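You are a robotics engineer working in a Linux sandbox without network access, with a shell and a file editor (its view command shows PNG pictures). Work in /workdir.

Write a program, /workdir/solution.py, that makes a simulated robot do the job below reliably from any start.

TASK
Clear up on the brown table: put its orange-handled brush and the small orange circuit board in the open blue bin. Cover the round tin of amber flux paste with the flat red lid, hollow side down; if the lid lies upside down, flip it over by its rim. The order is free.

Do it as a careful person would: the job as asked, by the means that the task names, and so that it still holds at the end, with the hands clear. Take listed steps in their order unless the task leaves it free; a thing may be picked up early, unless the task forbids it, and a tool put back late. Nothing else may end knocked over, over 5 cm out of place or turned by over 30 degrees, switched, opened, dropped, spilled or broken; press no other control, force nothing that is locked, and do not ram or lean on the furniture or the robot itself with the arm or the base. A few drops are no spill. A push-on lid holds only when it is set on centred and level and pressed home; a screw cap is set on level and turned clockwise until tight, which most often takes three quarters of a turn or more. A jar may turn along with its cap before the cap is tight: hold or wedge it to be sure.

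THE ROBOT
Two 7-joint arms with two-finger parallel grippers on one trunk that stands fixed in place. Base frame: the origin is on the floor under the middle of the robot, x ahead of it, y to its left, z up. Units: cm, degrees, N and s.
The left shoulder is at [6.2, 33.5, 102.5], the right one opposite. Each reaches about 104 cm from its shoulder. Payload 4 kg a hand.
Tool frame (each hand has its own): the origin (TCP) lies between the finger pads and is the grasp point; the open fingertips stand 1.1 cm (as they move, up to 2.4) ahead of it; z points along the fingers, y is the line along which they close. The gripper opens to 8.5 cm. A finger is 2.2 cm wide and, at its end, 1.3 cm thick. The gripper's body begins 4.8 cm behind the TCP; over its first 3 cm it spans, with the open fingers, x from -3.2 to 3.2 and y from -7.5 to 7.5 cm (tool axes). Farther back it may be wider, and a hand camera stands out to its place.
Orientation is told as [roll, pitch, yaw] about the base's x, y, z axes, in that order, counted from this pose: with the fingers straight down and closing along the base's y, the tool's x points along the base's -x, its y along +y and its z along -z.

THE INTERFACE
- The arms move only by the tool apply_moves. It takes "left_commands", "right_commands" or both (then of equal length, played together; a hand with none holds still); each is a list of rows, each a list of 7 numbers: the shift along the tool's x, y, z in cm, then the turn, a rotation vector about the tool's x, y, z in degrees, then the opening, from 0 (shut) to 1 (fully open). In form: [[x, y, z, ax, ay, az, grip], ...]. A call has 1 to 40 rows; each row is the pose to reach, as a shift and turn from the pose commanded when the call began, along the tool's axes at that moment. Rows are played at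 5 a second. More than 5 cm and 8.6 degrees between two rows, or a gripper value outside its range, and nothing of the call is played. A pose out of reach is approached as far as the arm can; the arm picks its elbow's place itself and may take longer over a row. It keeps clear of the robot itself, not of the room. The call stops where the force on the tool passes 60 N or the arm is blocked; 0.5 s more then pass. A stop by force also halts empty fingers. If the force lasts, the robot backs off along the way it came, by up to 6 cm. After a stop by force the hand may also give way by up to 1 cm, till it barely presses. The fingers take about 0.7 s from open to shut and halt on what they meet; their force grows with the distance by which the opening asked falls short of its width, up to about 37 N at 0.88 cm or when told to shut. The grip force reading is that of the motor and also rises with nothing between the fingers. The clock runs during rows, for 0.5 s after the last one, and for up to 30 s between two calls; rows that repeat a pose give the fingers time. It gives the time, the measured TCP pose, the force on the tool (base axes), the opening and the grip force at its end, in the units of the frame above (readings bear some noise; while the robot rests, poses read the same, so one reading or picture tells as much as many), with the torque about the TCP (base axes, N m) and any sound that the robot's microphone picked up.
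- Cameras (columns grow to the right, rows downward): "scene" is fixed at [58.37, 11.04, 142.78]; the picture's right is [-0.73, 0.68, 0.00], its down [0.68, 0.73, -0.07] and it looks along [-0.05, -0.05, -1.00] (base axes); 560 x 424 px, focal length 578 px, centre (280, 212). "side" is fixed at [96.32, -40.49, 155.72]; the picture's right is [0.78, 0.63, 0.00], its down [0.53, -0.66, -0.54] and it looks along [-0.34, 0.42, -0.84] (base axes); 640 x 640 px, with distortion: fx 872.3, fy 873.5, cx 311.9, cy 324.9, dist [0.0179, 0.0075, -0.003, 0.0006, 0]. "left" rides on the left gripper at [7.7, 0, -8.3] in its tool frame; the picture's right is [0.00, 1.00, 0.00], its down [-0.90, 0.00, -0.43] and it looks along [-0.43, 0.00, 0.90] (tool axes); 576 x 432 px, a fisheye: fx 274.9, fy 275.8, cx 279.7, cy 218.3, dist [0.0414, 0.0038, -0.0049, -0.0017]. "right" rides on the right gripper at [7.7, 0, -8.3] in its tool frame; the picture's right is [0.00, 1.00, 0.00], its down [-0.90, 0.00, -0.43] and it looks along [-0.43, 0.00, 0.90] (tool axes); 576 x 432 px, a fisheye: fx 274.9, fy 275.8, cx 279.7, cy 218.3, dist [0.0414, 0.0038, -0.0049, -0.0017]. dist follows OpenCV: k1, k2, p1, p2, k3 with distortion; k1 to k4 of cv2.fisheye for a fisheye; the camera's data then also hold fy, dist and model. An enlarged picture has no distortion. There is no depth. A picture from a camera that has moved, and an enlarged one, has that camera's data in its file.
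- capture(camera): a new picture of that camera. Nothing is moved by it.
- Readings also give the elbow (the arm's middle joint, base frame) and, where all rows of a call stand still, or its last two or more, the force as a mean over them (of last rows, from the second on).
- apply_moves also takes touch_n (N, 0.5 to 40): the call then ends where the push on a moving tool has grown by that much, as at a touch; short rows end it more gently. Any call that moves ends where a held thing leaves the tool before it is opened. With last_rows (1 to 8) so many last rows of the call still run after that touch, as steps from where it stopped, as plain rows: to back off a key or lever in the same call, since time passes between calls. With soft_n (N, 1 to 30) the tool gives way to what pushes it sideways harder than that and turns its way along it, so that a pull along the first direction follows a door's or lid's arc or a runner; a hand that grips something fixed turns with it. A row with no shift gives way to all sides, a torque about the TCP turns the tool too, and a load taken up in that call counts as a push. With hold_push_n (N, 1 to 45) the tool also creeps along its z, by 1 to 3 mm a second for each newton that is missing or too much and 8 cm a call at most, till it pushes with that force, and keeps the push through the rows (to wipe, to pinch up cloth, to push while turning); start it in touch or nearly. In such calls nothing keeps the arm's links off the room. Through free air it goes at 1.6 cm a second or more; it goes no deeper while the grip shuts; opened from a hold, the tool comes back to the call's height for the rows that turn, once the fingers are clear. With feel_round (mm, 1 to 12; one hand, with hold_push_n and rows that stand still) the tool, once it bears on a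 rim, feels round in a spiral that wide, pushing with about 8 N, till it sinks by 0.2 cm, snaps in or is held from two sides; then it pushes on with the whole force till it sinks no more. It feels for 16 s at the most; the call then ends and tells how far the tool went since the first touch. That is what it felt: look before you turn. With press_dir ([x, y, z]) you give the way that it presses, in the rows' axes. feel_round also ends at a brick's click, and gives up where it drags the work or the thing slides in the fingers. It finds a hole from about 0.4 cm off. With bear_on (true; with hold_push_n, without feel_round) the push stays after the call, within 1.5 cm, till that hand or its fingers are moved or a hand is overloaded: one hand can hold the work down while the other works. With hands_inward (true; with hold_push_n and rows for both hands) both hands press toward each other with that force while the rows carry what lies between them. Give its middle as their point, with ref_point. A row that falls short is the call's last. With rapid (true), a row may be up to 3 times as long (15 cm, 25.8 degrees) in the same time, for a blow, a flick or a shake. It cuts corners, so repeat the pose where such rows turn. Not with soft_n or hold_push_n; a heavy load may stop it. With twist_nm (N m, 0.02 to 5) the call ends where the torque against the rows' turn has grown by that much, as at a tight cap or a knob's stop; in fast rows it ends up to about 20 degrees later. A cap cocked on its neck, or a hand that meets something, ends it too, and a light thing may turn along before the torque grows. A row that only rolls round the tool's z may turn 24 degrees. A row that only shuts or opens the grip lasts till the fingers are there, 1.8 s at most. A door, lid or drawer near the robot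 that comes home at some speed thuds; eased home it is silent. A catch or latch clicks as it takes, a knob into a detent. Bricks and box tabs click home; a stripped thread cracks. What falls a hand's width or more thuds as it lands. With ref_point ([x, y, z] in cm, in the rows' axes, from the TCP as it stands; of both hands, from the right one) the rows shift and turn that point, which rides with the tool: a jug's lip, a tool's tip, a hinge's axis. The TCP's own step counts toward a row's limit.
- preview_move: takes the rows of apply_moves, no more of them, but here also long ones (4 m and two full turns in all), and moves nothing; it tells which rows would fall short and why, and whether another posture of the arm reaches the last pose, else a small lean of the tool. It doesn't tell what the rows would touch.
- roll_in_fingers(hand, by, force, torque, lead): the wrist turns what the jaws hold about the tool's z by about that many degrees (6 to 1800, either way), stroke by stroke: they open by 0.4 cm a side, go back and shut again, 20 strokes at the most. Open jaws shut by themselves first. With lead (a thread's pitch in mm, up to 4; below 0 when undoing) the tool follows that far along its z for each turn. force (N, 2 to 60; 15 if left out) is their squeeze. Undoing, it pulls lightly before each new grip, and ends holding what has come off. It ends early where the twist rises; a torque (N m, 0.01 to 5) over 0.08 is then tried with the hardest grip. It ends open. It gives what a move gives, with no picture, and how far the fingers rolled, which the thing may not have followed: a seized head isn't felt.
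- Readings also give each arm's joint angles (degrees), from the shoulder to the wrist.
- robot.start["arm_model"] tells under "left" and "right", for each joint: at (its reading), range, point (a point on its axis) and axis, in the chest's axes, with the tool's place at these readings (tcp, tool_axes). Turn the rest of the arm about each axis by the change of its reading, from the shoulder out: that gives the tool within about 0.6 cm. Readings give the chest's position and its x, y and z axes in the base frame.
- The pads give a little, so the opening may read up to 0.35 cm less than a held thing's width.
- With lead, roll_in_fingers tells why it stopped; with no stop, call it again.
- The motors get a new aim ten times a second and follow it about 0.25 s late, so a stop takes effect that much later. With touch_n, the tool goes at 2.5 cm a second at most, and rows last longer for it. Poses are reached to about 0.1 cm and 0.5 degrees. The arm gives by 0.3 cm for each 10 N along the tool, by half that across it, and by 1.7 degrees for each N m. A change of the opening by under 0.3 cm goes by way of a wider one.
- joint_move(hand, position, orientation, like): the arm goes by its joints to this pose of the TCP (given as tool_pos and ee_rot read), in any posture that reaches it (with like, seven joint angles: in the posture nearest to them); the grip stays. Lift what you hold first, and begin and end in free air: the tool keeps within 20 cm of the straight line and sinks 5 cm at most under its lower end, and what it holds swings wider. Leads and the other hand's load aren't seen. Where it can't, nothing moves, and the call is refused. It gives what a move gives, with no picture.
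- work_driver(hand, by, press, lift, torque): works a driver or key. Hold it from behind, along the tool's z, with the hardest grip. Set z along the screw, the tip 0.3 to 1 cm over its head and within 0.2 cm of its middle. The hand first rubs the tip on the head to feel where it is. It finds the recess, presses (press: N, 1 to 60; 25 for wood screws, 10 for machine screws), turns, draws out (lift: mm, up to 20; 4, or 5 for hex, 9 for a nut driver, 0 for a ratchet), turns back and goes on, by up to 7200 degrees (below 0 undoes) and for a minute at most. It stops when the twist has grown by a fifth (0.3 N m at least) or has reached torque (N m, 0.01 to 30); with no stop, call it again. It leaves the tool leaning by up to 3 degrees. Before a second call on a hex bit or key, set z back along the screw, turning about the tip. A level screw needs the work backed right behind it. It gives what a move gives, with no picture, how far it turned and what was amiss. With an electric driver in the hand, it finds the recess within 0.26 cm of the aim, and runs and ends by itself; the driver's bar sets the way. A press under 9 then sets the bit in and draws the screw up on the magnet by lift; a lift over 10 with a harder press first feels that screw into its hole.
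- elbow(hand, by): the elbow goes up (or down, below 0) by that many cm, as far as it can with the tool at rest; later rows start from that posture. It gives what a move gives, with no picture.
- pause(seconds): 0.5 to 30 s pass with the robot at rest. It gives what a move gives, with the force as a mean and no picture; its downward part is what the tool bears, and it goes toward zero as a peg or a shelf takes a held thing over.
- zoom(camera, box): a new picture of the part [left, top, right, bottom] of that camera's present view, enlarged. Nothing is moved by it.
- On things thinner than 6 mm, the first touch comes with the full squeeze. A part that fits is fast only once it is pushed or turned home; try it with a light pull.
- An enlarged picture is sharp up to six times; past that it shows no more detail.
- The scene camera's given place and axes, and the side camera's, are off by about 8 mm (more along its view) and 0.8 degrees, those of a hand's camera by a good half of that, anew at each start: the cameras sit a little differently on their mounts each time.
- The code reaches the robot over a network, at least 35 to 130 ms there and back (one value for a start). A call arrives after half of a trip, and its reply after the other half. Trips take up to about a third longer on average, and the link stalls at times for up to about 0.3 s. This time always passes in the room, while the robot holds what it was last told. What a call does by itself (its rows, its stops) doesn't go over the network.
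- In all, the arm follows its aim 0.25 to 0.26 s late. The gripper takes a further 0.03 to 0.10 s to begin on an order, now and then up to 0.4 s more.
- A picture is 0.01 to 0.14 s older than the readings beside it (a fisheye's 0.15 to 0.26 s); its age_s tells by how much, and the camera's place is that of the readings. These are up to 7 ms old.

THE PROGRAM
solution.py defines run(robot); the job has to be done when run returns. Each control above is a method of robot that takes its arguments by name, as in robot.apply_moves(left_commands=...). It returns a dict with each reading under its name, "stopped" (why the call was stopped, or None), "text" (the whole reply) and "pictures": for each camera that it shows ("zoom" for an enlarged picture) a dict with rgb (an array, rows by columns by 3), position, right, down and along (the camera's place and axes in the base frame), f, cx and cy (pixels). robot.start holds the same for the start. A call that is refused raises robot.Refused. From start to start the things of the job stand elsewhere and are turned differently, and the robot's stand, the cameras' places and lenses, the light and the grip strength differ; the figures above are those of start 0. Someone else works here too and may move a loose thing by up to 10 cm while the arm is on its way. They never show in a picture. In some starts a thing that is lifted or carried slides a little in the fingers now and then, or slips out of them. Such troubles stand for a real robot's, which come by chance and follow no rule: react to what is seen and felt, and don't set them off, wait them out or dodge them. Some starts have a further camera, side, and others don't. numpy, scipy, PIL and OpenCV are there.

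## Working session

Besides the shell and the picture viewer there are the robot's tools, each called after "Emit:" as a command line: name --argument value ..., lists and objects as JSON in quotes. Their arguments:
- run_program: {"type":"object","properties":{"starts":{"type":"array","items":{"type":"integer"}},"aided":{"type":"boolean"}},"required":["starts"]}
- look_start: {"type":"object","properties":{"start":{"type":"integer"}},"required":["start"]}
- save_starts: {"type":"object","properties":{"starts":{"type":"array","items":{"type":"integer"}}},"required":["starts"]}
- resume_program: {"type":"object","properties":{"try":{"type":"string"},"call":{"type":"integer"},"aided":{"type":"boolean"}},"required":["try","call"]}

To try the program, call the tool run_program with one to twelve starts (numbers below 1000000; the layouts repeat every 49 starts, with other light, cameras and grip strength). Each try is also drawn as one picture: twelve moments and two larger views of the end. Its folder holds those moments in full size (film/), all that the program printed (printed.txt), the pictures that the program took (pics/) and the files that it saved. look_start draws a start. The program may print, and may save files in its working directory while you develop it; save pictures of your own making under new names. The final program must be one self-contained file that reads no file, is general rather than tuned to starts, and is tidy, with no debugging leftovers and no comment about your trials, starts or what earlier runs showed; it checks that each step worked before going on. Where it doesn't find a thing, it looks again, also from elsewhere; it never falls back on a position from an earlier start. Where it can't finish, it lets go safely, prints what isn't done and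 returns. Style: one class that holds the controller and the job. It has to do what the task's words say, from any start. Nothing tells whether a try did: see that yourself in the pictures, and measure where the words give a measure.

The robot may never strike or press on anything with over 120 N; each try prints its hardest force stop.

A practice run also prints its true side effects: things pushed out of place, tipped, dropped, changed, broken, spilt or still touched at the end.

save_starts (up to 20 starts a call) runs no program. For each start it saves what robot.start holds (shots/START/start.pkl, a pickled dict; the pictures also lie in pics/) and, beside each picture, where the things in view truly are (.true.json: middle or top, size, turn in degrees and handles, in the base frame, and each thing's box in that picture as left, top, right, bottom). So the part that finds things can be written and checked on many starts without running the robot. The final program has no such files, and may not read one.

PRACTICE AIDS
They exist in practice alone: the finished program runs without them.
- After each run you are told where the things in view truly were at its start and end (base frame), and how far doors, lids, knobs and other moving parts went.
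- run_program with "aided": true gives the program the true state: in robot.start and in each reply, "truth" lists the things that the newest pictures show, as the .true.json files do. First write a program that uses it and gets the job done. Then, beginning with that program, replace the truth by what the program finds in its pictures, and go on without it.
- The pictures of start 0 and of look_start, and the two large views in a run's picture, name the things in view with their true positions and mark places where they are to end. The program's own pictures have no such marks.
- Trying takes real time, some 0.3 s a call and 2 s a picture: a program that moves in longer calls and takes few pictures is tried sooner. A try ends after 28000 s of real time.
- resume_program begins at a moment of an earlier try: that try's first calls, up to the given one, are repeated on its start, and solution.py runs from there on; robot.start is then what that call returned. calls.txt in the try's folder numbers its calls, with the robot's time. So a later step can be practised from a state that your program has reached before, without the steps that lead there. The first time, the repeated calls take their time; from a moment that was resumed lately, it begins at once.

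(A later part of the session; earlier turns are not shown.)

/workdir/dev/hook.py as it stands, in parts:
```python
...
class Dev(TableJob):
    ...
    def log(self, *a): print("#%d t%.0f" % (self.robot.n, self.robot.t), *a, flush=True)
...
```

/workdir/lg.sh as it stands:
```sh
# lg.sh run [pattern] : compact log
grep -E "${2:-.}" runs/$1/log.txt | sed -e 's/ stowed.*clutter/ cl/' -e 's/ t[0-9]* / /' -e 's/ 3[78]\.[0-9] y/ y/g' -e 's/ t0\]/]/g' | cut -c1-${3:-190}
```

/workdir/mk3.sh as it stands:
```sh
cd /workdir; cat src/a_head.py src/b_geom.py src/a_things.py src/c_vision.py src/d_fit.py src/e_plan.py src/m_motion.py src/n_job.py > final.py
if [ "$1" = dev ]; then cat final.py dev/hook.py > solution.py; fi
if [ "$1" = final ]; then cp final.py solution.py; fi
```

Emit:
run_program --starts '[334,335,336,337,338,339,340,341,342,374,423,378]' --aided true

```text
start 334: the program ran to its end; ended at 259 s after 149 calls; force stops 0; side effects: none; picture: runs/047_start334/film.png
truly, at the start (base frame, cm): flat brush middle [49.1, -2.3, 38.5], turned 16.0 degrees; parts bin middle [55.7, 17.3, 44.2], turned 76.0 degrees; audio board middle [55.1, -7.5, 38.7], turned -89.0 degrees; lid middle [58.0, 14.0, 46.2], turned -104.0 degrees; tin of flux paste middle [72.1, -7.9, 38.8], turned 52.0 degrees; piece of sleeving middle [44.7, -10.4, 38.3]; brass lug middle [49.5, -6.2, 38.1], turned -89.0 degrees; screw middle [42.2, -2.4, 38.3], turned -170.0 degrees; fan rotor middle [56.3, -43.0, 39.4], turned to -0.0 degrees (shut 0.0, open 360.0)
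truly, at the end (base frame, cm): flat brush middle [55.7, 17.9, 38.9], turned 0.0 degrees; parts bin middle [55.7, 17.2, 44.2], turned 76.0 degrees; audio board middle [54.2, 17.4, 40.1], turned -58.0 degrees; lid middle [72.5, -7.8, 39.6], turned 155.0 degrees; tin of flux paste middle [72.1, -7.9, 38.8], turned 52.0 degrees; piece of sleeving middle [44.7, -10.4, 38.3]; brass lug middle [49.2, -6.2, 38.1], turned -88.0 degrees; fan rotor middle [56.3, -43.0, 39.4], turned to -0.0 degrees (shut 0.0, open 360.0); screw middle [42.2, -2.4, 38.3], turned -170.0 degrees
truly, parts that move: fan rotor turns from 0 (shut) to 360 (open) degrees: -0 at the start, -0 to -0 on the way, -0 at the end; fan head turns from 0 (shut) to 25 (open) degrees: -0 at the start, -0 to -0 on the way, -0 at the end; small pliers handle turns from 0 (shut) to 30 (open) degrees: 0 at the start, 0 to 0 on the way, 0 at the end
The job is done.

start 335: the program ran to its end; ended at 301 s after 165 calls; force stops 0; side effects: none; picture: runs/047_start335/film.png
truly, at the start (base frame, cm): flat brush middle [54.1, 2.7, 38.5], turned 16.0 degrees; parts bin middle [56.4, 21.7, 44.2], turned -180.0 degrees; audio board middle [60.1, -2.5, 38.7], turned -89.0 degrees; lid middle [72.8, 15.1, 38.8], turned -86.0 degrees; tin of flux paste middle [75.3, -4.9, 38.8], turned 153.0 degrees; piece of sleeving middle [49.7, -5.4, 38.3]; brass lug middle [54.5, -1.2, 38.1], turned -89.0 degrees; fan rotor middle [61.3, -38.0, 39.4], turned to -0.0 degrees (shut 0.0, open 360.0)
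truly, at the end (base frame, cm): flat brush middle [57.2, 21.5, 38.9], turned 76.0 degrees; parts bin middle [56.4, 21.7, 44.2], turned -180.0 degrees; audio board middle [56.4, 19.9, 40.1], turned -150.0 degrees; lid middle [75.3, -5.0, 39.8], turned 126.0 degrees; tin of flux paste middle [75.3, -4.9, 38.8], turned 153.0 degrees; piece of sleeving middle [49.7, -5.4, 38.3]; fan rotor middle [61.3, -38.0, 39.4], turned to -0.0 degrees (shut 0.0, open 360.0); brass lug middle [54.1, -1.2, 38.1], turned -89.0 degrees
truly, parts that move: fan rotor turns from 0 (shut) to 360 (open) degrees: -0 at the start, -0 to -0 on the way, -0 at the end; fan head turns from 0 (shut) to 25 (open) degrees: -0 at the start, -0 to -0 on the way, -0 at the end
The job is done.

start 336: the program ran to its end; ended at 346 s after 192 calls; force stops 0; side effects: none; picture: runs/047_start336/film.png
truly, at the start (base frame, cm): flat brush middle [49.1, -2.3, 38.5], turned 16.0 degrees; parts bin middle [63.4, 16.5, 44.2], turned 98.0 degrees; audio board middle [55.1, -7.5, 38.7], turned -89.0 degrees; lid middle [60.5, 13.2, 46.3], turned -82.0 degrees; tin of flux paste middle [71.8, -3.1, 38.8], turned -94.0 degrees; piece of sleeving middle [44.7, -10.4, 38.3]; brass lug middle [49.5, -6.2, 38.1], turned -89.0 degrees; screw middle [42.2, -2.4, 38.3], turned -170.0 degrees; fan rotor middle [56.3, -43.0, 39.4], turned to -0.0 degrees (shut 0.0, open 360.0)
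truly, at the end (base frame, cm): flat brush middle [61.8, 16.8, 38.9], turned 22.0 degrees; parts bin middle [63.4, 16.5, 44.2], turned 98.0 degrees; audio board middle [63.3, 16.3, 40.1], turned -128.0 degrees; lid middle [71.7, -3.1, 39.6], turned 174.0 degrees; tin of flux paste middle [71.8, -3.1, 38.8], turned -94.0 degrees; piece of sleeving middle [44.7, -10.4, 38.3]; brass lug middle [49.2, -6.2, 38.1], turned -89.0 degrees; fan rotor middle [56.3, -43.0, 39.4], turned to -0.0 degrees (shut 0.0, open 360.0)
truly, parts that move: fan rotor turns from 0 (shut) to 360 (open) degrees: -0 at the start, -0 to -0 on the way, -0 at the end; fan head turns from 0 (shut) to 25 (open) degrees: -0 at the start, -0 to -0 on the way, -0 at the end
Trying again: the board has left the fingers
Trying again: the board has been moved
The job is done.

start 337: the program ran to its end; ended at 309 s after 174 calls; force stops 0; side effects: none; picture: runs/047_start337/film.png
truly, at the start (base frame, cm): flat brush middle [49.1, -2.3, 38.5], turned 16.0 degrees; parts bin middle [48.5, 14.3, 44.2], turned -71.0 degrees; audio board middle [65.5, -2.7, 38.7], turned -84.0 degrees; lid middle [59.9, 12.1, 50.9], turned -93.0 degrees; tin of flux paste middle [69.7, 12.9, 38.8], turned 143.0 degrees; piece of sleeving middle [44.7, -10.4, 38.3]; brass lug middle [49.5, -6.2, 38.1], turned -89.0 degrees
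truly, at the end (base frame, cm): flat brush middle [47.7, 14.0, 38.9], turned 19.0 degrees; parts bin middle [48.5, 14.3, 44.2], turned -71.0 degrees; audio board middle [45.7, 13.2, 40.1], turned -100.0 degrees; lid middle [69.8, 13.1, 39.8], turned -114.0 degrees; tin of flux paste middle [69.7, 12.9, 38.8], turned 143.0 degrees; piece of sleeving middle [44.7, -10.4, 38.3]; brass lug middle [49.5, -6.2, 38.1], turned -89.0 degrees; fan rotor middle [56.3, -43.0, 39.4], turned to -0.0 degrees (shut 0.0, open 360.0); screw middle [42.2, -2.3, 38.3], turned -170.0 degrees
truly, parts that move: fan rotor turns from 0 (shut) to 360 (open) degrees: -0 at the start, -0 to -0 on the way, -0 at the end; small pliers handle turns from 0 (shut) to 30 (open) degrees: 0 at the start, 0 to 0 on the way, 0 at the end; fan head turns from 0 (shut) to 25 (open) degrees: -0 at the start, -0 to -0 on the way, -0 at the end
Trying again: the board has left the fingers
Trying again: the board has left the fingers
The job is done.

start 338: the program ran to its end; ended at 285 s after 166 calls; force stops 0; side effects: none; picture: runs/047_start338/film.png
truly, at the start (base frame, cm): flat brush middle [54.1, -2.3, 38.5], turned 16.0 degrees; parts bin middle [73.5, 12.5, 44.2], turned 0.0 degrees; audio board middle [59.5, -12.8, 38.7], turned 95.0 degrees; lid middle [56.1, 12.5, 38.8], turned -90.0 degrees; tin of flux paste middle [74.5, -10.4, 38.8], turned 167.0 degrees; piece of sleeving middle [49.7, -10.4, 38.3]; brass lug middle [54.5, -6.2, 38.1], turned -89.0 degrees
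truly, at the end (base frame, cm): flat brush middle [73.4, 13.1, 38.9], turned -58.0 degrees; parts bin middle [73.5, 12.5, 44.2], turned 0.0 degrees; audio board middle [73.1, 14.0, 40.1], turned 43.0 degrees; lid middle [74.9, -10.4, 39.6], turned -91.0 degrees; tin of flux paste middle [74.5, -10.4, 38.8], turned 167.0 degrees; piece of sleeving middle [49.7, -10.4, 38.3]; brass lug middle [54.5, -6.2, 38.1], turned -89.0 degrees; screw middle [47.2, -2.4, 38.3], turned -170.0 degrees
truly, parts that move: fan rotor turns from 0 (shut) to 360 (open) degrees: -0 at the start, -0 to -0 on the way, -0 at the end; fan head turns from 0 (shut) to 25 (open) degrees: -0 at the start, -0 to -0 on the way, -0 at the end
The job is done.

start 339: the program ran to its end; ended at 293 s after 164 calls; force stops 0; side effects: none; picture: runs/047_start339/film.png
truly, at the start (base frame, cm): flat brush middle [49.1, -2.3, 38.5], turned 16.0 degrees; parts bin middle [69.4, 13.0, 44.2], turned -172.0 degrees; audio board middle [55.1, -7.5, 38.7], turned -89.0 degrees; lid middle [53.8, 17.1, 39.8], turned -89.0 degrees; tin of flux paste middle [55.5, 10.6, 38.8], turned -178.0 degrees; piece of sleeving middle [44.7, -10.4, 38.3]; brass lug middle [49.5, -6.2, 38.1], turned -89.0 degrees; screw middle [42.2, -2.4, 38.3], turned -170.0 degrees
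truly, at the end (base frame, cm): flat brush middle [70.4, 13.2, 38.9], turned -67.0 degrees; parts bin middle [69.4, 13.0, 44.2], turned -172.0 degrees; audio board middle [70.7, 10.0, 40.2], turned -83.0 degrees; lid middle [55.5, 10.6, 39.8], turned 96.0 degrees; tin of flux paste middle [55.7, 10.6, 38.8], turned -178.0 degrees; piece of sleeving middle [44.7, -10.4, 38.3]; brass lug middle [49.3, -6.2, 38.1], turned -89.0 degrees; fan rotor middle [56.3, -43.0, 39.4], turned to -0.0 degrees (shut 0.0, open 360.0)
truly, parts that move: fan rotor turns from 0 (shut) to 360 (open) degrees: -0 at the start, -0 to -0 on the way, -0 at the end; fan head turns from 0 (shut) to 25 (open) degrees: -0 at the start, -0 to -0 on the way, -0 at the end
The job is done.

start 340: the program ran to its end; ended at 271 s after 161 calls; force stops 0; side effects: none; picture: runs/047_start340/film.png
truly, at the start (base frame, cm): flat brush middle [49.1, -2.3, 38.5], turned 16.0 degrees; parts bin middle [63.2, 15.5, 44.2], turned -70.0 degrees; audio board middle [55.8, -13.1, 38.7], turned -74.0 degrees; lid middle [59.3, 12.4, 51.7], turned -90.0 degrees; tin of flux paste middle [73.7, -8.1, 38.8], turned -63.0 degrees; piece of sleeving middle [44.7, -10.4, 38.3]; brass lug middle [49.5, -6.2, 38.1], turned -89.0 degrees; fan rotor middle [56.3, -43.0, 39.4], turned to -0.0 degrees (shut 0.0, open 360.0)
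truly, at the end (base frame, cm): flat brush middle [62.9, 16.2, 38.9], turned 19.0 degrees; parts bin middle [63.2, 15.5, 44.2], turned -70.0 degrees; audio board middle [60.1, 14.4, 40.1], turned -39.0 degrees; lid middle [73.8, -7.3, 39.8], turned -90.0 degrees; tin of flux paste middle [73.7, -8.1, 38.8], turned -63.0 degrees; piece of sleeving middle [44.7, -10.4, 38.3]; brass lug middle [49.5, -6.2, 38.1], turned -89.0 degrees; fan rotor middle [56.3, -43.0, 39.4], turned to -0.0 degrees (shut 0.0, open 360.0); screw middle [42.2, -2.4, 38.3], turned -170.0 degrees
truly, parts that move: fan rotor turns from 0 (shut) to 360 (open) degrees: -0 at the start, -0 to -0 on the way, -0 at the end; fan head turns from 0 (shut) to 25 (open) degrees: -0 at the start, -0 to -0 on the way, -0 at the end
Trying again: the brush has been moved
The job is done.

start 341: the program ran to its end; ended at 234 s after 139 calls; force stops 0; side effects: none; picture: runs/047_start341/film.png
truly, at the start (base frame, cm): flat brush middle [49.1, -2.3, 38.5], turned 16.0 degrees; parts bin middle [65.6, 16.1, 44.2], turned -69.0 degrees; audio board middle [58.7, -12.2, 38.7], turned 94.0 degrees; lid middle [59.1, 12.4, 51.5], turned -90.0 degrees; tin of flux paste middle [69.8, -10.6, 38.8], turned -152.0 degrees; piece of sleeving middle [44.7, -10.4, 38.3]; brass lug middle [49.5, -6.2, 38.1], turned -89.0 degrees
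truly, at the end (base frame, cm): flat brush middle [65.6, 15.9, 38.9], turned 20.0 degrees; parts bin middle [65.6, 16.1, 44.2], turned -69.0 degrees; audio board middle [62.9, 14.9, 40.1], turned 83.0 degrees; lid middle [69.9, -10.6, 39.6], turned -85.0 degrees; tin of flux paste middle [69.8, -10.6, 38.8], turned -152.0 degrees; piece of sleeving middle [44.7, -10.4, 38.3]; brass lug middle [49.5, -6.2, 38.1], turned -89.0 degrees; fan rotor middle [56.3, -43.0, 39.4], turned to -0.0 degrees (shut 0.0, open 360.0)
truly, parts that move: fan rotor turns from 0 (shut) to 360 (open) degrees: -0 at the start, -0 to -0 on the way, -0 at the end; fan head turns from 0 (shut) to 25 (open) degrees: -0 at the start, -0 to -0 on the way, -0 at the end
The job is done.

start 342: the program ran to its end; ended at 250 s after 145 calls; force stops 0; side effects: none; picture: runs/047_start342/film.png
truly, at the start (base frame, cm): flat brush middle [49.1, -7.3, 38.5], turned 16.0 degrees; parts bin middle [65.8, 10.1, 44.2], turned -64.0 degrees; audio board middle [55.1, -12.5, 38.7], turned -89.0 degrees; lid middle [59.3, 7.5, 52.3], turned -90.0 degrees; tin of flux paste middle [65.5, -14.7, 38.8], turned -112.0 degrees
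truly, at the end (base frame, cm): flat brush middle [66.2, 9.2, 38.9], turned 11.0 degrees; parts bin middle [65.8, 10.1, 44.2], turned -64.0 degrees; audio board middle [62.9, 8.5, 40.0], turned -105.0 degrees; lid middle [66.1, -14.9, 39.6], turned -90.0 degrees; tin of flux paste middle [65.5, -14.7, 38.8], turned -112.0 degrees; piece of sleeving middle [44.7, -15.4, 38.3]; brass lug middle [49.2, -11.3, 38.1], turned -88.0 degrees; screw middle [42.2, -7.4, 38.3], turned -170.0 degrees
truly, parts that move: fan rotor turns from 0 (shut) to 360 (open) degrees: -0 at the start, -0 to -0 on the way, -0 at the end; fan head turns from 0 (shut) to 25 (open) degrees: -0 at the start, -0 to -0 on the way, -0 at the end
The job is done.

start 374: the program ran to its end; ended at 305 s after 174 calls; force stops 0; side effects: none; picture: runs/047_start374/film.png
truly, at the start (base frame, cm): flat brush middle [54.1, -2.3, 38.5], turned 16.0 degrees; parts bin middle [70.0, 17.9, 44.2], turned 87.0 degrees; audio board middle [60.1, -7.5, 38.7], turned -89.0 degrees; lid middle [67.7, 18.0, 39.2], turned 149.0 degrees; tin of flux paste middle [73.5, -4.1, 38.8], turned 93.0 degrees; piece of sleeving middle [49.7, -10.4, 38.3]; brass lug middle [54.5, -6.2, 38.1], turned -89.0 degrees; screw middle [47.2, -2.4, 38.3], turned -170.0 degrees; fan rotor middle [61.3, -43.0, 39.4], turned to -0.0 degrees (shut 0.0, open 360.0)
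truly, at the end (base frame, cm): flat brush middle [70.0, 18.5, 38.9], turned 11.0 degrees; parts bin middle [70.0, 17.6, 44.2], turned 86.0 degrees; audio board middle [68.3, 17.7, 40.1], turned -65.0 degrees; lid middle [73.8, -4.3, 39.8], turned -67.0 degrees; tin of flux paste middle [73.5, -4.1, 38.8], turned 93.0 degrees; piece of sleeving middle [49.7, -10.4, 38.3]; brass lug middle [54.3, -6.2, 38.1], turned -90.0 degrees; screw middle [47.2, -2.4, 38.3], turned -170.0 degrees
truly, parts that move: fan rotor turns from 0 (shut) to 360 (open) degrees: -0 at the start, -0 to -0 on the way, -0 at the end; small pliers handle turns from 0 (shut) to 30 (open) degrees: 0 at the start, 0 to 0 on the way, 0 at the end; fan head turns from 0 (shut) to 25 (open) degrees: -0 at the start, -0 to -0 on the way, -0 at the end
The job is done.

start 423: the program ran to its end; ended at 378 s after 199 calls; force stops 0; side effects: none; picture: runs/047_start423/film.png
truly, at the start (base frame, cm): flat brush middle [54.1, -2.3, 38.5], turned 16.0 degrees; parts bin middle [70.0, 17.9, 44.2], turned 87.0 degrees; audio board middle [60.1, -7.5, 38.7], turned -89.0 degrees; lid middle [67.7, 18.0, 39.2], turned 149.0 degrees; tin of flux paste middle [73.5, -4.1, 38.8], turned 93.0 degrees; piece of sleeving middle [49.7, -10.4, 38.3]; brass lug middle [54.5, -6.2, 38.1], turned -89.0 degrees; screw middle [47.2, -2.4, 38.3], turned -170.0 degrees
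truly, at the end (base frame, cm): flat brush middle [69.8, 17.8, 38.9], turned 13.0 degrees; parts bin middle [70.0, 17.9, 44.2], turned 87.0 degrees; audio board middle [71.5, 17.7, 40.2], turned -64.0 degrees; lid middle [73.6, -4.4, 39.8], turned 84.0 degrees; tin of flux paste middle [73.5, -4.1, 38.8], turned 93.0 degrees; piece of sleeving middle [49.7, -10.4, 38.3]; brass lug middle [54.5, -6.2, 38.1], turned -89.0 degrees; screw middle [47.2, -2.4, 38.3], turned -170.0 degrees
truly, parts that move: fan rotor turns from 0 (shut) to 360 (open) degrees: -0 at the start, -0 to -0 on the way, -0 at the end; small pliers handle turns from 0 (shut) to 30 (open) degrees: 0 at the start, 0 to 0 on the way, 0 at the end; fan head turns from 0 (shut) to 25 (open) degrees: -0 at the start, -0 to -0 on the way, -0 at the end
Trying again: the brush has left the fingers
The job is done.

start 378: the program ran to its end; ended at 352 s after 192 calls; force stops 0; side effects: none; picture: runs/047_start378/film.png
truly, at the start (base frame, cm): flat brush middle [54.1, -2.3, 38.5], turned 16.0 degrees; parts bin middle [73.5, 12.5, 44.2], turned 0.0 degrees; audio board middle [58.3, 9.6, 38.7], turned 178.0 degrees; lid middle [56.2, 12.8, 39.4], turned -92.0 degrees; tin of flux paste middle [71.0, -7.0, 38.8], turned 68.0 degrees; piece of sleeving middle [49.7, -10.4, 38.3]; brass lug middle [54.5, -6.2, 38.1], turned -89.0 degrees
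truly, at the end (base frame, cm): flat brush middle [73.5, 12.9, 38.9], turned -60.0 degrees; parts bin middle [73.5, 12.5, 44.2], turned 0.0 degrees; audio board middle [73.4, 9.6, 40.2], turned -135.0 degrees; lid middle [71.0, -6.9, 39.8], turned 161.0 degrees; tin of flux paste middle [71.0, -7.0, 38.8], turned 68.0 degrees; piece of sleeving middle [49.7, -10.4, 38.3]; brass lug middle [54.5, -6.2, 38.1], turned -89.0 degrees; screw middle [47.2, -2.4, 38.3], turned -170.0 degrees
truly, parts that move: fan rotor turns from 0 (shut) to 360 (open) degrees: -0 at the start, -0 to -0 on the way, -0 at the end; fan head turns from 0 (shut) to 25 (open) degrees: -0 at the start, -0 to -0 on the way, -0 at the end
Trying again: the board has left the fingers
The job is done.
```

```bash
cd /workdir && cat > sm.sh <<'EOF'
# sm.sh RUNPREFIX : one line a run
for f in runs/$1*/log.txt; do awk -v f=$f 'BEGIN{s=substr(f,15); sub(/\/.*/,"",s)} /^#.* fetch/{s=s" "$4} /^#.* hand_over/{s=s" HO"; h=1} h==1&&/felt/{w=$NF; h=2} h==2&&/load v/{s=s"(w"w" "$9"d)"; h=0} /^#.* drag /{s=s" DRAG"} /^Trying/{s=s" !"} /snd/{s=s" SND"} /^#.* lower lid/{s=s" L"} /Not done/{s=s" NOTDONE"} END{print s}' $f; done
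EOF
sh sm.sh 047
```

```text
334 lid L brush board
335 brush board lid HO(w1.23 1.6d) L
336 lid L brush board ! board ! board
337 lid L brush board ! board !
338 brush board lid HO(w1.38 1.3d) L
339 brush board lid HO(w1.35 5.5d) L
340 lid L brush ! brush board
341 lid L brush board
342 lid L brush board
374 lid HO(w1.27 2.8d) L brush board
378 brush lid HO(w1.32 2.9d) L board ! board
423 lid HO(w1.32 4.4d) L brush ! brush board
```

Emit:
run_program --starts '[343,344,345,346,347,348,349,350,351,352,353,354]' --aided true

```text
start 343: the program ran to its end; ended at 336 s after 183 calls; force stops 0; side effects: none; picture: runs/048_start343/film.png
truly, at the start (base frame, cm): flat brush middle [49.1, 2.7, 38.5], turned 16.0 degrees; parts bin middle [66.4, 21.8, 44.2], turned -102.0 degrees; audio board middle [69.9, 6.4, 38.7], turned 82.0 degrees; lid middle [67.4, 21.6, 39.2], turned 12.0 degrees; tin of flux paste middle [68.7, -7.9, 38.8], turned 70.0 degrees; piece of sleeving middle [44.7, -5.4, 38.3]; brass lug middle [49.5, -1.2, 38.1], turned -89.0 degrees; fan rotor middle [56.3, -38.0, 39.4], turned to -0.0 degrees (shut 0.0, open 360.0); screw middle [42.2, 2.6, 38.3], turned -170.0 degrees; fan head middle [63.5, -40.5, 37.3], turned to -0.0 degrees (shut 0.0, open 25.0); brown table middle [55.9, 9.1, 19.0], turned -90.0 degrees
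truly, at the end (base frame, cm): flat brush middle [66.3, 20.9, 38.9], turned 3.0 degrees; parts bin middle [66.5, 22.0, 44.2], turned -102.0 degrees; audio board middle [64.8, 21.5, 40.1], turned 4.0 degrees; lid middle [68.7, -7.7, 39.6], turned -60.0 degrees; tin of flux paste middle [68.7, -7.9, 38.8], turned 70.0 degrees; fan rotor middle [56.3, -38.0, 39.4], turned to -0.0 degrees (shut 0.0, open 360.0); piece of sleeving middle [44.7, -5.4, 38.3]; brass lug middle [49.5, -1.2, 38.1], turned -89.0 degrees
truly, parts that move: fan rotor turns from 0 (shut) to 360 (open) degrees: -0 at the start, -0 to -0 on the way, -0 at the end; fan head turns from 0 (shut) to 25 (open) degrees: -0 at the start, -0 to -0 on the way, -0 at the end; small pliers handle turns from 0 (shut) to 30 (open) degrees: 0 at the start, 0 to 0 on the way, 0 at the end
Trying again: the lid or something beside it has been moved
The job is done.

start 344: the program ran to its end; ended at 385 s after 211 calls; force stops 0; side effects: none; picture: runs/048_start344/film.png
truly, at the start (base frame, cm): flat brush middle [49.1, -2.3, 38.5], turned 16.0 degrees; parts bin middle [66.8, 10.4, 44.2], turned -176.0 degrees; audio board middle [44.6, 13.1, 38.7], turned 5.0 degrees; lid middle [59.3, 12.5, 52.3], turned -90.0 degrees; tin of flux paste middle [55.3, -11.4, 38.8], turned 8.0 degrees; piece of sleeving middle [44.7, -10.4, 38.3]; brass lug middle [49.5, -6.2, 38.1], turned -89.0 degrees
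truly, at the end (base frame, cm): flat brush middle [66.9, 12.0, 39.4], turned -84.0 degrees; parts bin middle [66.8, 10.4, 44.2], turned -176.0 degrees; audio board middle [67.6, 11.8, 39.1], turned -86.0 degrees; lid middle [55.3, -11.5, 39.8], turned 17.0 degrees; tin of flux paste middle [55.3, -11.4, 38.8], turned 7.0 degrees; piece of sleeving middle [44.7, -10.4, 38.3]; brass lug middle [49.5, -6.2, 38.1], turned -89.0 degrees; fan rotor middle [56.3, -43.0, 39.4], turned to -0.0 degrees (shut 0.0, open 360.0)
truly, parts that move: fan rotor turns from 0 (shut) to 360 (open) degrees: -0 at the start, -0 to -0 on the way, -0 at the end; fan head turns from 0 (shut) to 25 (open) degrees: -0 at the start, -0 to -0 on the way, -0 at the end; small pliers handle turns from 0 (shut) to 30 (open) degrees: 0 at the start, 0 to 0 on the way, 0 at the end
Trying again: the brush has left the fingers
Trying again: the board has left the fingers
The job is done.

start 345: the program ran to its end; ended at 336 s after 194 calls; force stops 0; side effects: none; picture: runs/048_start345/film.png
truly, at the start (base frame, cm): flat brush middle [49.1, 2.7, 38.5], turned 16.0 degrees; parts bin middle [68.5, 17.5, 44.2], turned 0.0 degrees; audio board middle [55.1, -2.5, 38.7], turned -89.0 degrees; lid middle [51.1, 17.5, 38.8], turned -90.0 degrees; tin of flux paste middle [65.5, -0.3, 38.8], turned 111.0 degrees; piece of sleeving middle [44.7, -5.4, 38.3]; brass lug middle [49.5, -1.2, 38.1], turned -89.0 degrees; screw middle [42.2, 2.6, 38.3], turned -170.0 degrees; fan rotor middle [56.3, -38.0, 39.4], turned to -0.0 degrees (shut 0.0, open 360.0)
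truly, at the end (base frame, cm): flat brush middle [68.2, 14.8, 38.9], turned 103.0 degrees; parts bin middle [68.5, 17.5, 44.2], turned 0.0 degrees; audio board middle [69.3, 18.9, 40.2], turned -89.0 degrees; lid middle [65.1, -0.4, 39.8], turned -180.0 degrees; tin of flux paste middle [65.5, -0.3, 38.8], turned 111.0 degrees; fan rotor middle [56.3, -38.0, 39.4], turned to -0.0 degrees (shut 0.0, open 360.0); piece of sleeving middle [44.7, -5.4, 38.3]; brass lug middle [49.2, -1.2, 38.1], turned -89.0 degrees
truly, parts that move: fan rotor turns from 0 (shut) to 360 (open) degrees: -0 at the start, -0 to -0 on the way, -0 at the end; fan head turns from 0 (shut) to 25 (open) degrees: -0 at the start, -0 to -0 on the way, -0 at the end
Trying again: the brush has left the fingers
The job is done.

start 346: the program ran to its end; ended at 252 s after 143 calls; force stops 0; side effects: none; picture: runs/048_start346/film.png
truly, at the start (base frame, cm): flat brush middle [54.1, 2.7, 38.5], turned 16.0 degrees; parts bin middle [67.1, 21.4, 44.2], turned 81.0 degrees; audio board middle [59.1, -7.6, 38.7], turned -99.0 degrees; lid middle [63.5, 18.5, 46.5], turned -99.0 degrees; tin of flux paste middle [69.5, -2.6, 38.8], turned 84.0 degrees; fan rotor middle [61.3, -38.0, 39.4], turned to -0.0 degrees (shut 0.0, open 360.0)
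truly, at the end (base frame, cm): flat brush middle [67.1, 21.3, 38.9], turned -8.0 degrees; parts bin middle [67.1, 21.3, 44.2], turned 82.0 degrees; audio board middle [67.0, 21.4, 40.1], turned -127.0 degrees; lid middle [69.4, -2.1, 39.8], turned 121.0 degrees; tin of flux paste middle [69.5, -2.6, 38.8], turned 84.0 degrees; piece of sleeving middle [49.7, -5.4, 38.3]; fan rotor middle [61.3, -38.0, 39.4], turned to -0.0 degrees (shut 0.0, open 360.0); brass lug middle [54.5, -1.2, 38.1], turned -89.0 degrees
truly, parts that move: fan rotor turns from 0 (shut) to 360 (open) degrees: -0 at the start, -0 to -0 on the way, -0 at the end; fan head turns from 0 (shut) to 25 (open) degrees: -0 at the start, -0 to -0 on the way, -0 at the end
The job is done.

start 347: the program ran to its end; ended at 312 s after 163 calls; force stops 0; side effects: none; picture: runs/048_start347/film.png
truly, at the start (base frame, cm): flat brush middle [54.1, -2.3, 38.5], turned 16.0 degrees; parts bin middle [73.5, 12.5, 44.2], turned 0.0 degrees; audio board middle [53.8, 11.5, 38.7], turned 137.0 degrees; lid middle [56.4, 12.3, 39.8], turned -92.0 degrees; tin of flux paste middle [77.8, -7.2, 38.8], turned -19.0 degrees; piece of sleeving middle [49.7, -10.4, 38.3]; brass lug middle [54.5, -6.2, 38.1], turned -89.0 degrees; fan rotor middle [61.3, -43.0, 39.4], turned to -0.0 degrees (shut 0.0, open 360.0)
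truly, at the end (base frame, cm): flat brush middle [73.2, 12.8, 38.9], turned -60.0 degrees; parts bin middle [73.5, 12.5, 44.2], turned 0.0 degrees; audio board middle [73.3, 9.5, 40.2], turned -135.0 degrees; lid middle [78.0, -7.5, 39.6], turned -24.0 degrees; tin of flux paste middle [77.8, -7.2, 38.8], turned -19.0 degrees; piece of sleeving middle [49.7, -10.4, 38.3]; brass lug middle [54.5, -6.2, 38.1], turned -89.0 degrees; screw middle [47.2, -2.4, 38.3], turned -170.0 degrees
truly, parts that move: fan rotor turns from 0 (shut) to 360 (open) degrees: -0 at the start, -0 to -0 on the way, -0 at the end; small pliers handle turns from 0 (shut) to 30 (open) degrees: 0 at the start, 0 to 0 on the way, 0 at the end; fan head turns from 0 (shut) to 25 (open) degrees: -0 at the start, -0 to -0 on the way, -0 at the end
The job is done.

start 348: the program ran to its end; ended at 349 s after 188 calls; force stops 0; side effects: none; picture: runs/048_start348/film.png
truly, at the start (base frame, cm): flat brush middle [54.1, 2.7, 38.5], turned 16.0 degrees; parts bin middle [73.5, 17.5, 44.2], turned 0.0 degrees; audio board middle [55.6, 21.3, 38.7], turned -18.0 degrees; lid middle [56.1, 17.5, 39.5], turned -89.0 degrees; tin of flux paste middle [77.9, -4.6, 38.8], turned -13.0 degrees; piece of sleeving middle [49.7, -5.4, 38.3]; brass lug middle [54.5, -1.2, 38.1], turned -89.0 degrees; long screwdriver middle [68.7, 62.0, 35.9], turned 6.0 degrees
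truly, at the end (base frame, cm): flat brush middle [73.1, 16.6, 38.9], turned -59.0 degrees; parts bin middle [73.5, 17.5, 44.2], turned 0.0 degrees; audio board middle [73.5, 16.1, 40.1], turned 45.0 degrees; lid middle [78.0, -4.6, 39.6], turned 108.0 degrees; tin of flux paste middle [77.9, -4.6, 38.8], turned -13.0 degrees; piece of sleeving middle [49.7, -5.4, 38.3]; fan rotor middle [61.3, -38.0, 39.4], turned to -0.0 degrees (shut 0.0, open 360.0); brass lug middle [54.5, -1.2, 38.1], turned -89.0 degrees
truly, parts that move: fan rotor turns from 0 (shut) to 360 (open) degrees: -0 at the start, -0 to -0 on the way, -0 at the end; fan head turns from 0 (shut) to 25 (open) degrees: -0 at the start, -0 to -0 on the way, -0 at the end; small pliers handle turns from 0 (shut) to 30 (open) degrees: 0 at the start, 0 to 0 on the way, 0 at the end
Trying again: the brush has left the fingers
Trying again: the brush has left the fingers
The job is done.

start 349: the program ran to its end; ended at 231 s after 138 calls; force stops 0; side effects: none; picture: runs/048_start349/film.png
truly, at the start (base frame, cm): flat brush middle [49.1, -2.3, 38.5], turned 16.0 degrees; parts bin middle [64.3, 13.7, 44.2], turned 107.0 degrees; audio board middle [55.1, -7.5, 38.7], turned -89.0 degrees; lid middle [59.0, 12.7, 51.8], turned -90.0 degrees; tin of flux paste middle [68.9, -4.9, 38.8], turned -74.0 degrees; piece of sleeving middle [44.7, -10.4, 38.3]; brass lug middle [49.5, -6.2, 38.1], turned -89.0 degrees; screw middle [42.2, -2.4, 38.3], turned -170.0 degrees; long screwdriver middle [63.7, 57.0, 35.9], turned 6.0 degrees
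truly, at the end (base frame, cm): flat brush middle [64.1, 14.4, 38.9], turned 32.0 degrees; parts bin middle [64.3, 13.6, 44.2], turned 107.0 degrees; audio board middle [66.1, 13.1, 40.0], turned -163.0 degrees; lid middle [68.8, -5.1, 39.8], turned -108.0 degrees; tin of flux paste middle [68.9, -4.9, 38.8], turned -74.0 degrees; piece of sleeving middle [44.7, -10.4, 38.3]; brass lug middle [49.2, -6.2, 38.1], turned -89.0 degrees; fan rotor middle [56.3, -43.0, 39.4], turned to -0.0 degrees (shut 0.0, open 360.0); screw middle [42.2, -2.4, 38.3], turned -170.0 degrees
truly, parts that move: fan rotor turns from 0 (shut) to 360 (open) degrees: -0 at the start, -0 to -0 on the way, -0 at the end; fan head turns from 0 (shut) to 25 (open) degrees: -0 at the start, -0 to -0 on the way, -0 at the end
The job is done.

start 350: the program ran to its end; ended at 372 s after 209 calls; force stops 0; side effects: none; picture: runs/048_start350/film.png
truly, at the start (base frame, cm): flat brush middle [54.1, -7.3, 38.5], turned 16.0 degrees; parts bin middle [74.6, 9.3, 44.2], turned 169.0 degrees; audio board middle [77.8, -18.8, 38.7], turned 82.0 degrees; lid middle [54.5, 7.3, 39.9], turned -112.0 degrees; tin of flux paste middle [55.8, 1.9, 38.8], turned -29.0 degrees; piece of sleeving middle [49.7, -15.4, 38.3]; brass lug middle [54.5, -11.2, 38.1], turned -89.0 degrees; screw middle [47.2, -7.3, 38.3], turned -170.0 degrees; fan rotor middle [61.3, -48.0, 39.4], turned to -0.0 degrees (shut 0.0, open 360.0)
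truly, at the end (base frame, cm): flat brush middle [75.0, 9.0, 38.9], turned 95.0 degrees; parts bin middle [74.6, 9.3, 44.2], turned 169.0 degrees; audio board middle [75.7, 10.6, 40.2], turned 16.0 degrees; lid middle [55.8, 2.0, 39.8], turned 60.0 degrees; tin of flux paste middle [56.0, 1.9, 38.8], turned -32.0 degrees; piece of sleeving middle [49.7, -15.4, 38.3]; brass lug middle [54.5, -11.2, 38.1], turned -89.0 degrees; screw middle [47.2, -7.3, 38.3], turned -170.0 degrees
truly, parts that move: fan rotor turns from 0 (shut) to 360 (open) degrees: -0 at the start, -0 to -0 on the way, -0 at the end; fan head turns from 0 (shut) to 25 (open) degrees: -0 at the start, -0 to -0 on the way, -0 at the end
The job is done.

start 351: the program ran to its end; ended at 294 s after 179 calls; force stops 0; side effects: none; picture: runs/048_start351/film.png
truly, at the start (base frame, cm): flat brush middle [49.1, -7.3, 38.5], turned 16.0 degrees; parts bin middle [69.8, 9.0, 44.2], turned -170.0 degrees; audio board middle [55.1, -12.5, 38.7], turned -89.0 degrees; lid middle [49.9, 10.0, 39.8], turned -74.0 degrees; tin of flux paste middle [53.3, 4.6, 38.8], turned -53.0 degrees; piece of sleeving middle [44.7, -15.4, 38.3]; brass lug middle [49.5, -11.2, 38.1], turned -89.0 degrees; screw middle [42.2, -7.3, 38.3], turned -170.0 degrees
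truly, at the end (base frame, cm): flat brush middle [70.5, 9.5, 38.9], turned -63.0 degrees; parts bin middle [69.8, 9.0, 44.2], turned -169.0 degrees; audio board middle [69.1, 12.2, 40.1], turned -140.0 degrees; lid middle [53.6, 4.5, 39.8], turned 66.0 degrees; tin of flux paste middle [53.3, 4.6, 38.8], turned -53.0 degrees; piece of sleeving middle [44.7, -15.4, 38.3]; brass lug middle [49.5, -11.2, 38.1], turned -89.0 degrees; screw middle [42.2, -7.3, 38.3], turned -170.0 degrees
truly, parts that move: fan rotor turns from 0 (shut) to 360 (open) degrees: -0 at the start, -0 to -0 on the way, -0 at the end; fan head turns from 0 (shut) to 25 (open) degrees: -0 at the start, -0 to -0 on the way, -0 at the end; small pliers handle turns from 0 (shut) to 30 (open) degrees: 0 at the start, 0 to 0 on the way, 0 at the end
The job is done.

start 352: the program ran to its end; ended at 883 s after 804 calls; force stops 0; side effects: spares box/cap on the floor; spares box/cap was dropped, not set down; picture: runs/048_start352/film.png
truly, at the start (base frame, cm): flat brush middle [49.1, -2.3, 38.5], turned 16.0 degrees; parts bin middle [64.7, 16.7, 44.2], turned -99.0 degrees; audio board middle [39.5, 11.6, 38.7], turned 147.0 degrees; lid middle [58.4, 13.6, 46.7], turned -99.0 degrees; tin of flux paste middle [70.1, -4.7, 38.8], turned -111.0 degrees
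truly, at the end (base frame, cm): flat brush middle [49.1, -2.3, 38.5], turned 16.0 degrees; parts bin middle [64.7, 16.7, 44.2], turned -99.0 degrees; audio board middle [39.5, 11.6, 38.7], turned 147.0 degrees; lid middle [91.6, 17.6, 1.4], turned -18.0 degrees; tin of flux paste middle [70.0, -4.7, 38.8], turned -111.0 degrees; screw middle [42.2, -2.3, 38.3], turned -170.0 degrees; brass lug middle [49.5, -6.2, 38.1], turned -89.0 degrees; piece of sleeving middle [44.7, -10.4, 38.3]; brown table middle [55.8, 4.1, 19.0], turned -90.0 degrees
truly, parts that move: fan rotor turns from 0 (shut) to 360 (open) degrees: -0 at the start, -0 to -0 on the way, -0 at the end; fan head turns from 0 (shut) to 25 (open) degrees: -0 at the start, -0 to -0 on the way, -0 at the end
Trying again: the lid has left the fingers
Trying again: the bin or the lid is not found
Trying again: the bin or the lid is not found
Trying again: the bin or the lid is not found
Trying again: the bin or the lid is not found
Trying again: the bin or the lid is not found
Trying again: the bin or the lid is not found
Trying again: the bin or the lid is not found
Trying again: the bin or the lid is not found
Trying again: the bin or the lid is not found
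Trying again: the bin or the lid is not found
Trying again: the bin or the lid is not found
Trying again: the bin or the lid is not found
Trying again: the bin or the lid is not found
Trying again: the bin or the lid is not found
Trying again: the bin or the lid is not found
Trying again: the bin or the lid is not found
Trying again: the bin or the lid is not found
Trying again: the bin or the lid is not found
Trying again: the bin or the lid is not found
Trying again: the bin or the lid is not found
Trying again: the bin or the lid is not found
Trying again: the bin or the lid is not found
Trying again: the bin or the lid is not found
Trying again: the bin or the lid is not found
Trying again: the bin or the lid is not found
Trying again: the bin or the lid is not found
Trying again: the bin or the lid is not found
Trying again: the bin or the lid is not found
Trying again: the bin or the lid is not found
Trying again: the bin or the lid is not found
Trying again: the bin or the lid is not found
Trying again: the bin or the lid is not found
Trying again: the bin or the lid is not found
Not done: the board

start 353: the program ran to its end; ended at 305 s after 167 calls; force stops 0; side effects: none; picture: runs/048_start353/film.png
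truly, at the start (base frame, cm): flat brush middle [54.1, -2.3, 38.5], turned 16.0 degrees; parts bin middle [71.6, 16.0, 44.2], turned 173.0 degrees; audio board middle [59.7, -12.3, 38.7], turned -108.0 degrees; lid middle [54.7, 8.7, 39.1], turned -90.0 degrees; tin of flux paste middle [75.7, -13.9, 38.8], turned -116.0 degrees; piece of sleeving middle [49.7, -10.4, 38.3]; brass lug middle [54.5, -6.2, 38.1], turned -89.0 degrees; fan rotor middle [61.3, -43.0, 39.4], turned to -0.0 degrees (shut 0.0, open 360.0); brown table middle [60.9, 4.1, 19.0], turned -90.0 degrees
truly, at the end (base frame, cm): flat brush middle [72.4, 15.8, 39.5], turned 72.0 degrees; parts bin middle [71.6, 16.0, 44.2], turned 173.0 degrees; audio board middle [72.2, 18.9, 39.1], turned -98.0 degrees; lid middle [75.9, -13.8, 39.6], turned 66.0 degrees; tin of flux paste middle [75.7, -13.9, 38.8], turned -116.0 degrees; piece of sleeving middle [49.7, -10.4, 38.3]; brass lug middle [54.5, -6.2, 38.1], turned -89.0 degrees; screw middle [47.2, -2.3, 38.3], turned -170.0 degrees
truly, parts that move: fan rotor turns from 0 (shut) to 360 (open) degrees: -0 at the start, -0 to -0 on the way, -0 at the end; fan head turns from 0 (shut) to 25 (open) degrees: -0 at the start, -0 to -0 on the way, -0 at the end; small pliers handle turns from 0 (shut) to 30 (open) degrees: 0 at the start, 0 to 0 on the way, 0 at the end
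The job is done.

start 354: the program ran to its end; ended at 278 s after 157 calls; force stops 0; side effects: none; picture: runs/048_start354/film.png
truly, at the start (base frame, cm): flat brush middle [49.1, -2.3, 38.5], turned 16.0 degrees; parts bin middle [54.4, 15.8, 44.2], turned -69.0 degrees; audio board middle [55.1, -7.5, 38.7], turned -89.0 degrees; lid middle [59.8, 13.4, 47.0], turned -90.0 degrees; tin of flux paste middle [71.3, -12.4, 38.8], turned 90.0 degrees; fan rotor middle [56.3, -43.0, 39.4], turned to -0.0 degrees (shut 0.0, open 360.0)
truly, at the end (base frame, cm): flat brush middle [54.1, 15.9, 38.9], turned 20.0 degrees; parts bin middle [54.4, 15.8, 44.2], turned -69.0 degrees; audio board middle [54.3, 15.7, 40.1], turned -40.0 degrees; lid middle [71.4, -12.3, 39.6], turned 156.0 degrees; tin of flux paste middle [71.3, -12.4, 38.8], turned 90.0 degrees; piece of sleeving middle [44.7, -10.4, 38.3]; brass lug middle [49.1, -6.2, 38.1], turned -89.0 degrees; screw middle [42.2, -2.4, 38.3], turned -170.0 degrees; fan rotor middle [56.3, -43.0, 39.4], turned to -0.0 degrees (shut 0.0, open 360.0)
truly, parts that move: fan rotor turns from 0 (shut) to 360 (open) degrees: -0 at the start, -0 to -0 on the way, -0 at the end; fan head turns from 0 (shut) to 25 (open) degrees: -0 at the start, -0 to -0 on the way, -0 at the end; small pliers handle turns from 0 (shut) to 30 (open) degrees: 0 at the start, 0 to 0 on the way, 0 at the end
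The job is done.
```

```bash
cd /workdir && sh sm.sh 048 | cut -c1-100; sh lg.sh 048_start352 . 260 | head -16; sed -n 28,50p runs/048_start352/calls.txt | tr '\n' ';'; sh lg.sh 048_start350 'fetch|lower' 150
```

```text
343 lid ! lid HO(w1.40 1.1d) L brush board
344 lid L brush ! board ! board brush
345 brush ! board lid HO(w1.31 2.8d) L
346 lid L brush board
347 brush lid HO(w1.38 1.8d) L board
348 brush ! brush ! lid HO(w1.43 0.4d) L board
349 lid L brush board
350 brush board board lid HO(w1.39 0.9d) L
351 brush board lid HO(w1.34 2.2d) L
352 lid ! ! ! ! ! ! ! ! ! ! ! ! ! ! ! ! ! ! ! ! ! ! ! ! ! ! ! ! ! ! ! ! ! ! NOTDONE
353 board lid HO(w1.36 4.5d) L brush
354 lid L brush board
#21 survey v3 bin[64.6 16.8 y-99](e-0.06,0.09) lid[58.3 13.6 46.8 y81 t61](e-0.08,0.04,0.06 t61) board[39.6 11.4 y57](e0.15,-0.15) brush[49.2 -2.3 y17](e0.15,-0.05) tin[70.2 -4.7 y0](e0.15,0.05) cl 122 
#21 fetch lid ['12.8 l T', '13.5 l T', '13.5 l T'] 
#29 glance v4 bi li bo br ti 
#30 pinch left tool [58.1 12.0 55.3 y-8 t123] in thing [-8.13  0.    2.82] [ 0.07  0.   -1.  ] LOOSE 
#32   feel False short [0.04 0.07 0.03] 
#34   felt [-0.01 -0.03 -0.02] w 1.21 
#39 load v5 True moved 0.29 cm 2.5 deg [58.9 14.4 61.7 y85 t61] (e-0.07,0.14,-0.02 t61) w 1.21 
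#42 glance v6 bi bo br ti 
   #45 stop: stopped in row 13 (left hand): the held thing left the tool; the commanded pose is now the 
Trying again: the lid has left the fingers ['deliver', 'travel', 'travel', 'move', 'play', 'play', 'lose_load']
Trying again: the bin or the lid is not found ['survey', 'survey']
Trying again: the bin or the lid is not found ['survey', 'survey']
Trying again: the bin or the lid is not found ['survey', 'survey']
Trying again: the bin or the lid is not found ['survey', 'survey']
Trying again: the bin or the lid is not found ['survey', 'survey']
Trying again: the bin or the lid is not found ['survey', 'survey']
28 42.9 s zoom;29 43.1 s zoom;30 49.0 s apply_moves;31 50.1 s apply_moves;32 53.3 s apply_moves;33 55.0 s apply_moves;34 56.2 s apply_moves;35 58.1 s apply_moves;36 61.1 s apply_moves;37 62.1 s pause;38 62.2 s zoom;39 62.4 s zoom;40 63.9 s pause;41 64.0 s zoom;42 64.1 s zoom;43 66.5 s preview_move;44 71.0 s apply_moves;45 74.1 s apply_moves;46 74.2 s preview_move;47 77.6 s apply_moves;48 78.7 s pause;49 78.8 s zoom;50 79.0 s zoom;#21 fetch brush ['11.4 l T', '11.9 l T', '12.4 l T'] 
#43 lower brush [74.8 9.3 39.8 y94 t16] tool [74.6 5.3 43.1 y-86 t164] 
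#60 fetch board ['42.8 r T', '42.8 r T', '43.4 r T'] 
#83 lower board [63.2 -13.5 y180] tool [62.5 -13.5 40.3 y-0 t153] 
#99 fetch board ['23.1 l T', '24.5 l T', '26.5 l T'] 
#121 lower board [75.9 10.6 40.4 y108 t23] tool [75.6 9.3 42.3 y-79 t162] 
#138 fetch lid ['3.0 l H', '3.0 l H', '3.0 l H'] 
#190 lower lid [56.1 2.0 39.9 y-120] tool [53.8 8.3 42.5 y-120 t160] 
```

```bash
cd /workdir && ls runs/048_start352/film | head -20; H=400 C=3 python3 vw.py 048_start352:4 048_start352:5 048_start352:6
```

```text
00_0s.png
01_42s.png
02_79s.png
03_104s.png
04_154s.png
05_217s.png
06_305s.png
07_421s.png
08_579s.png
09_677s.png
10_795s.png
11_883s.png
```

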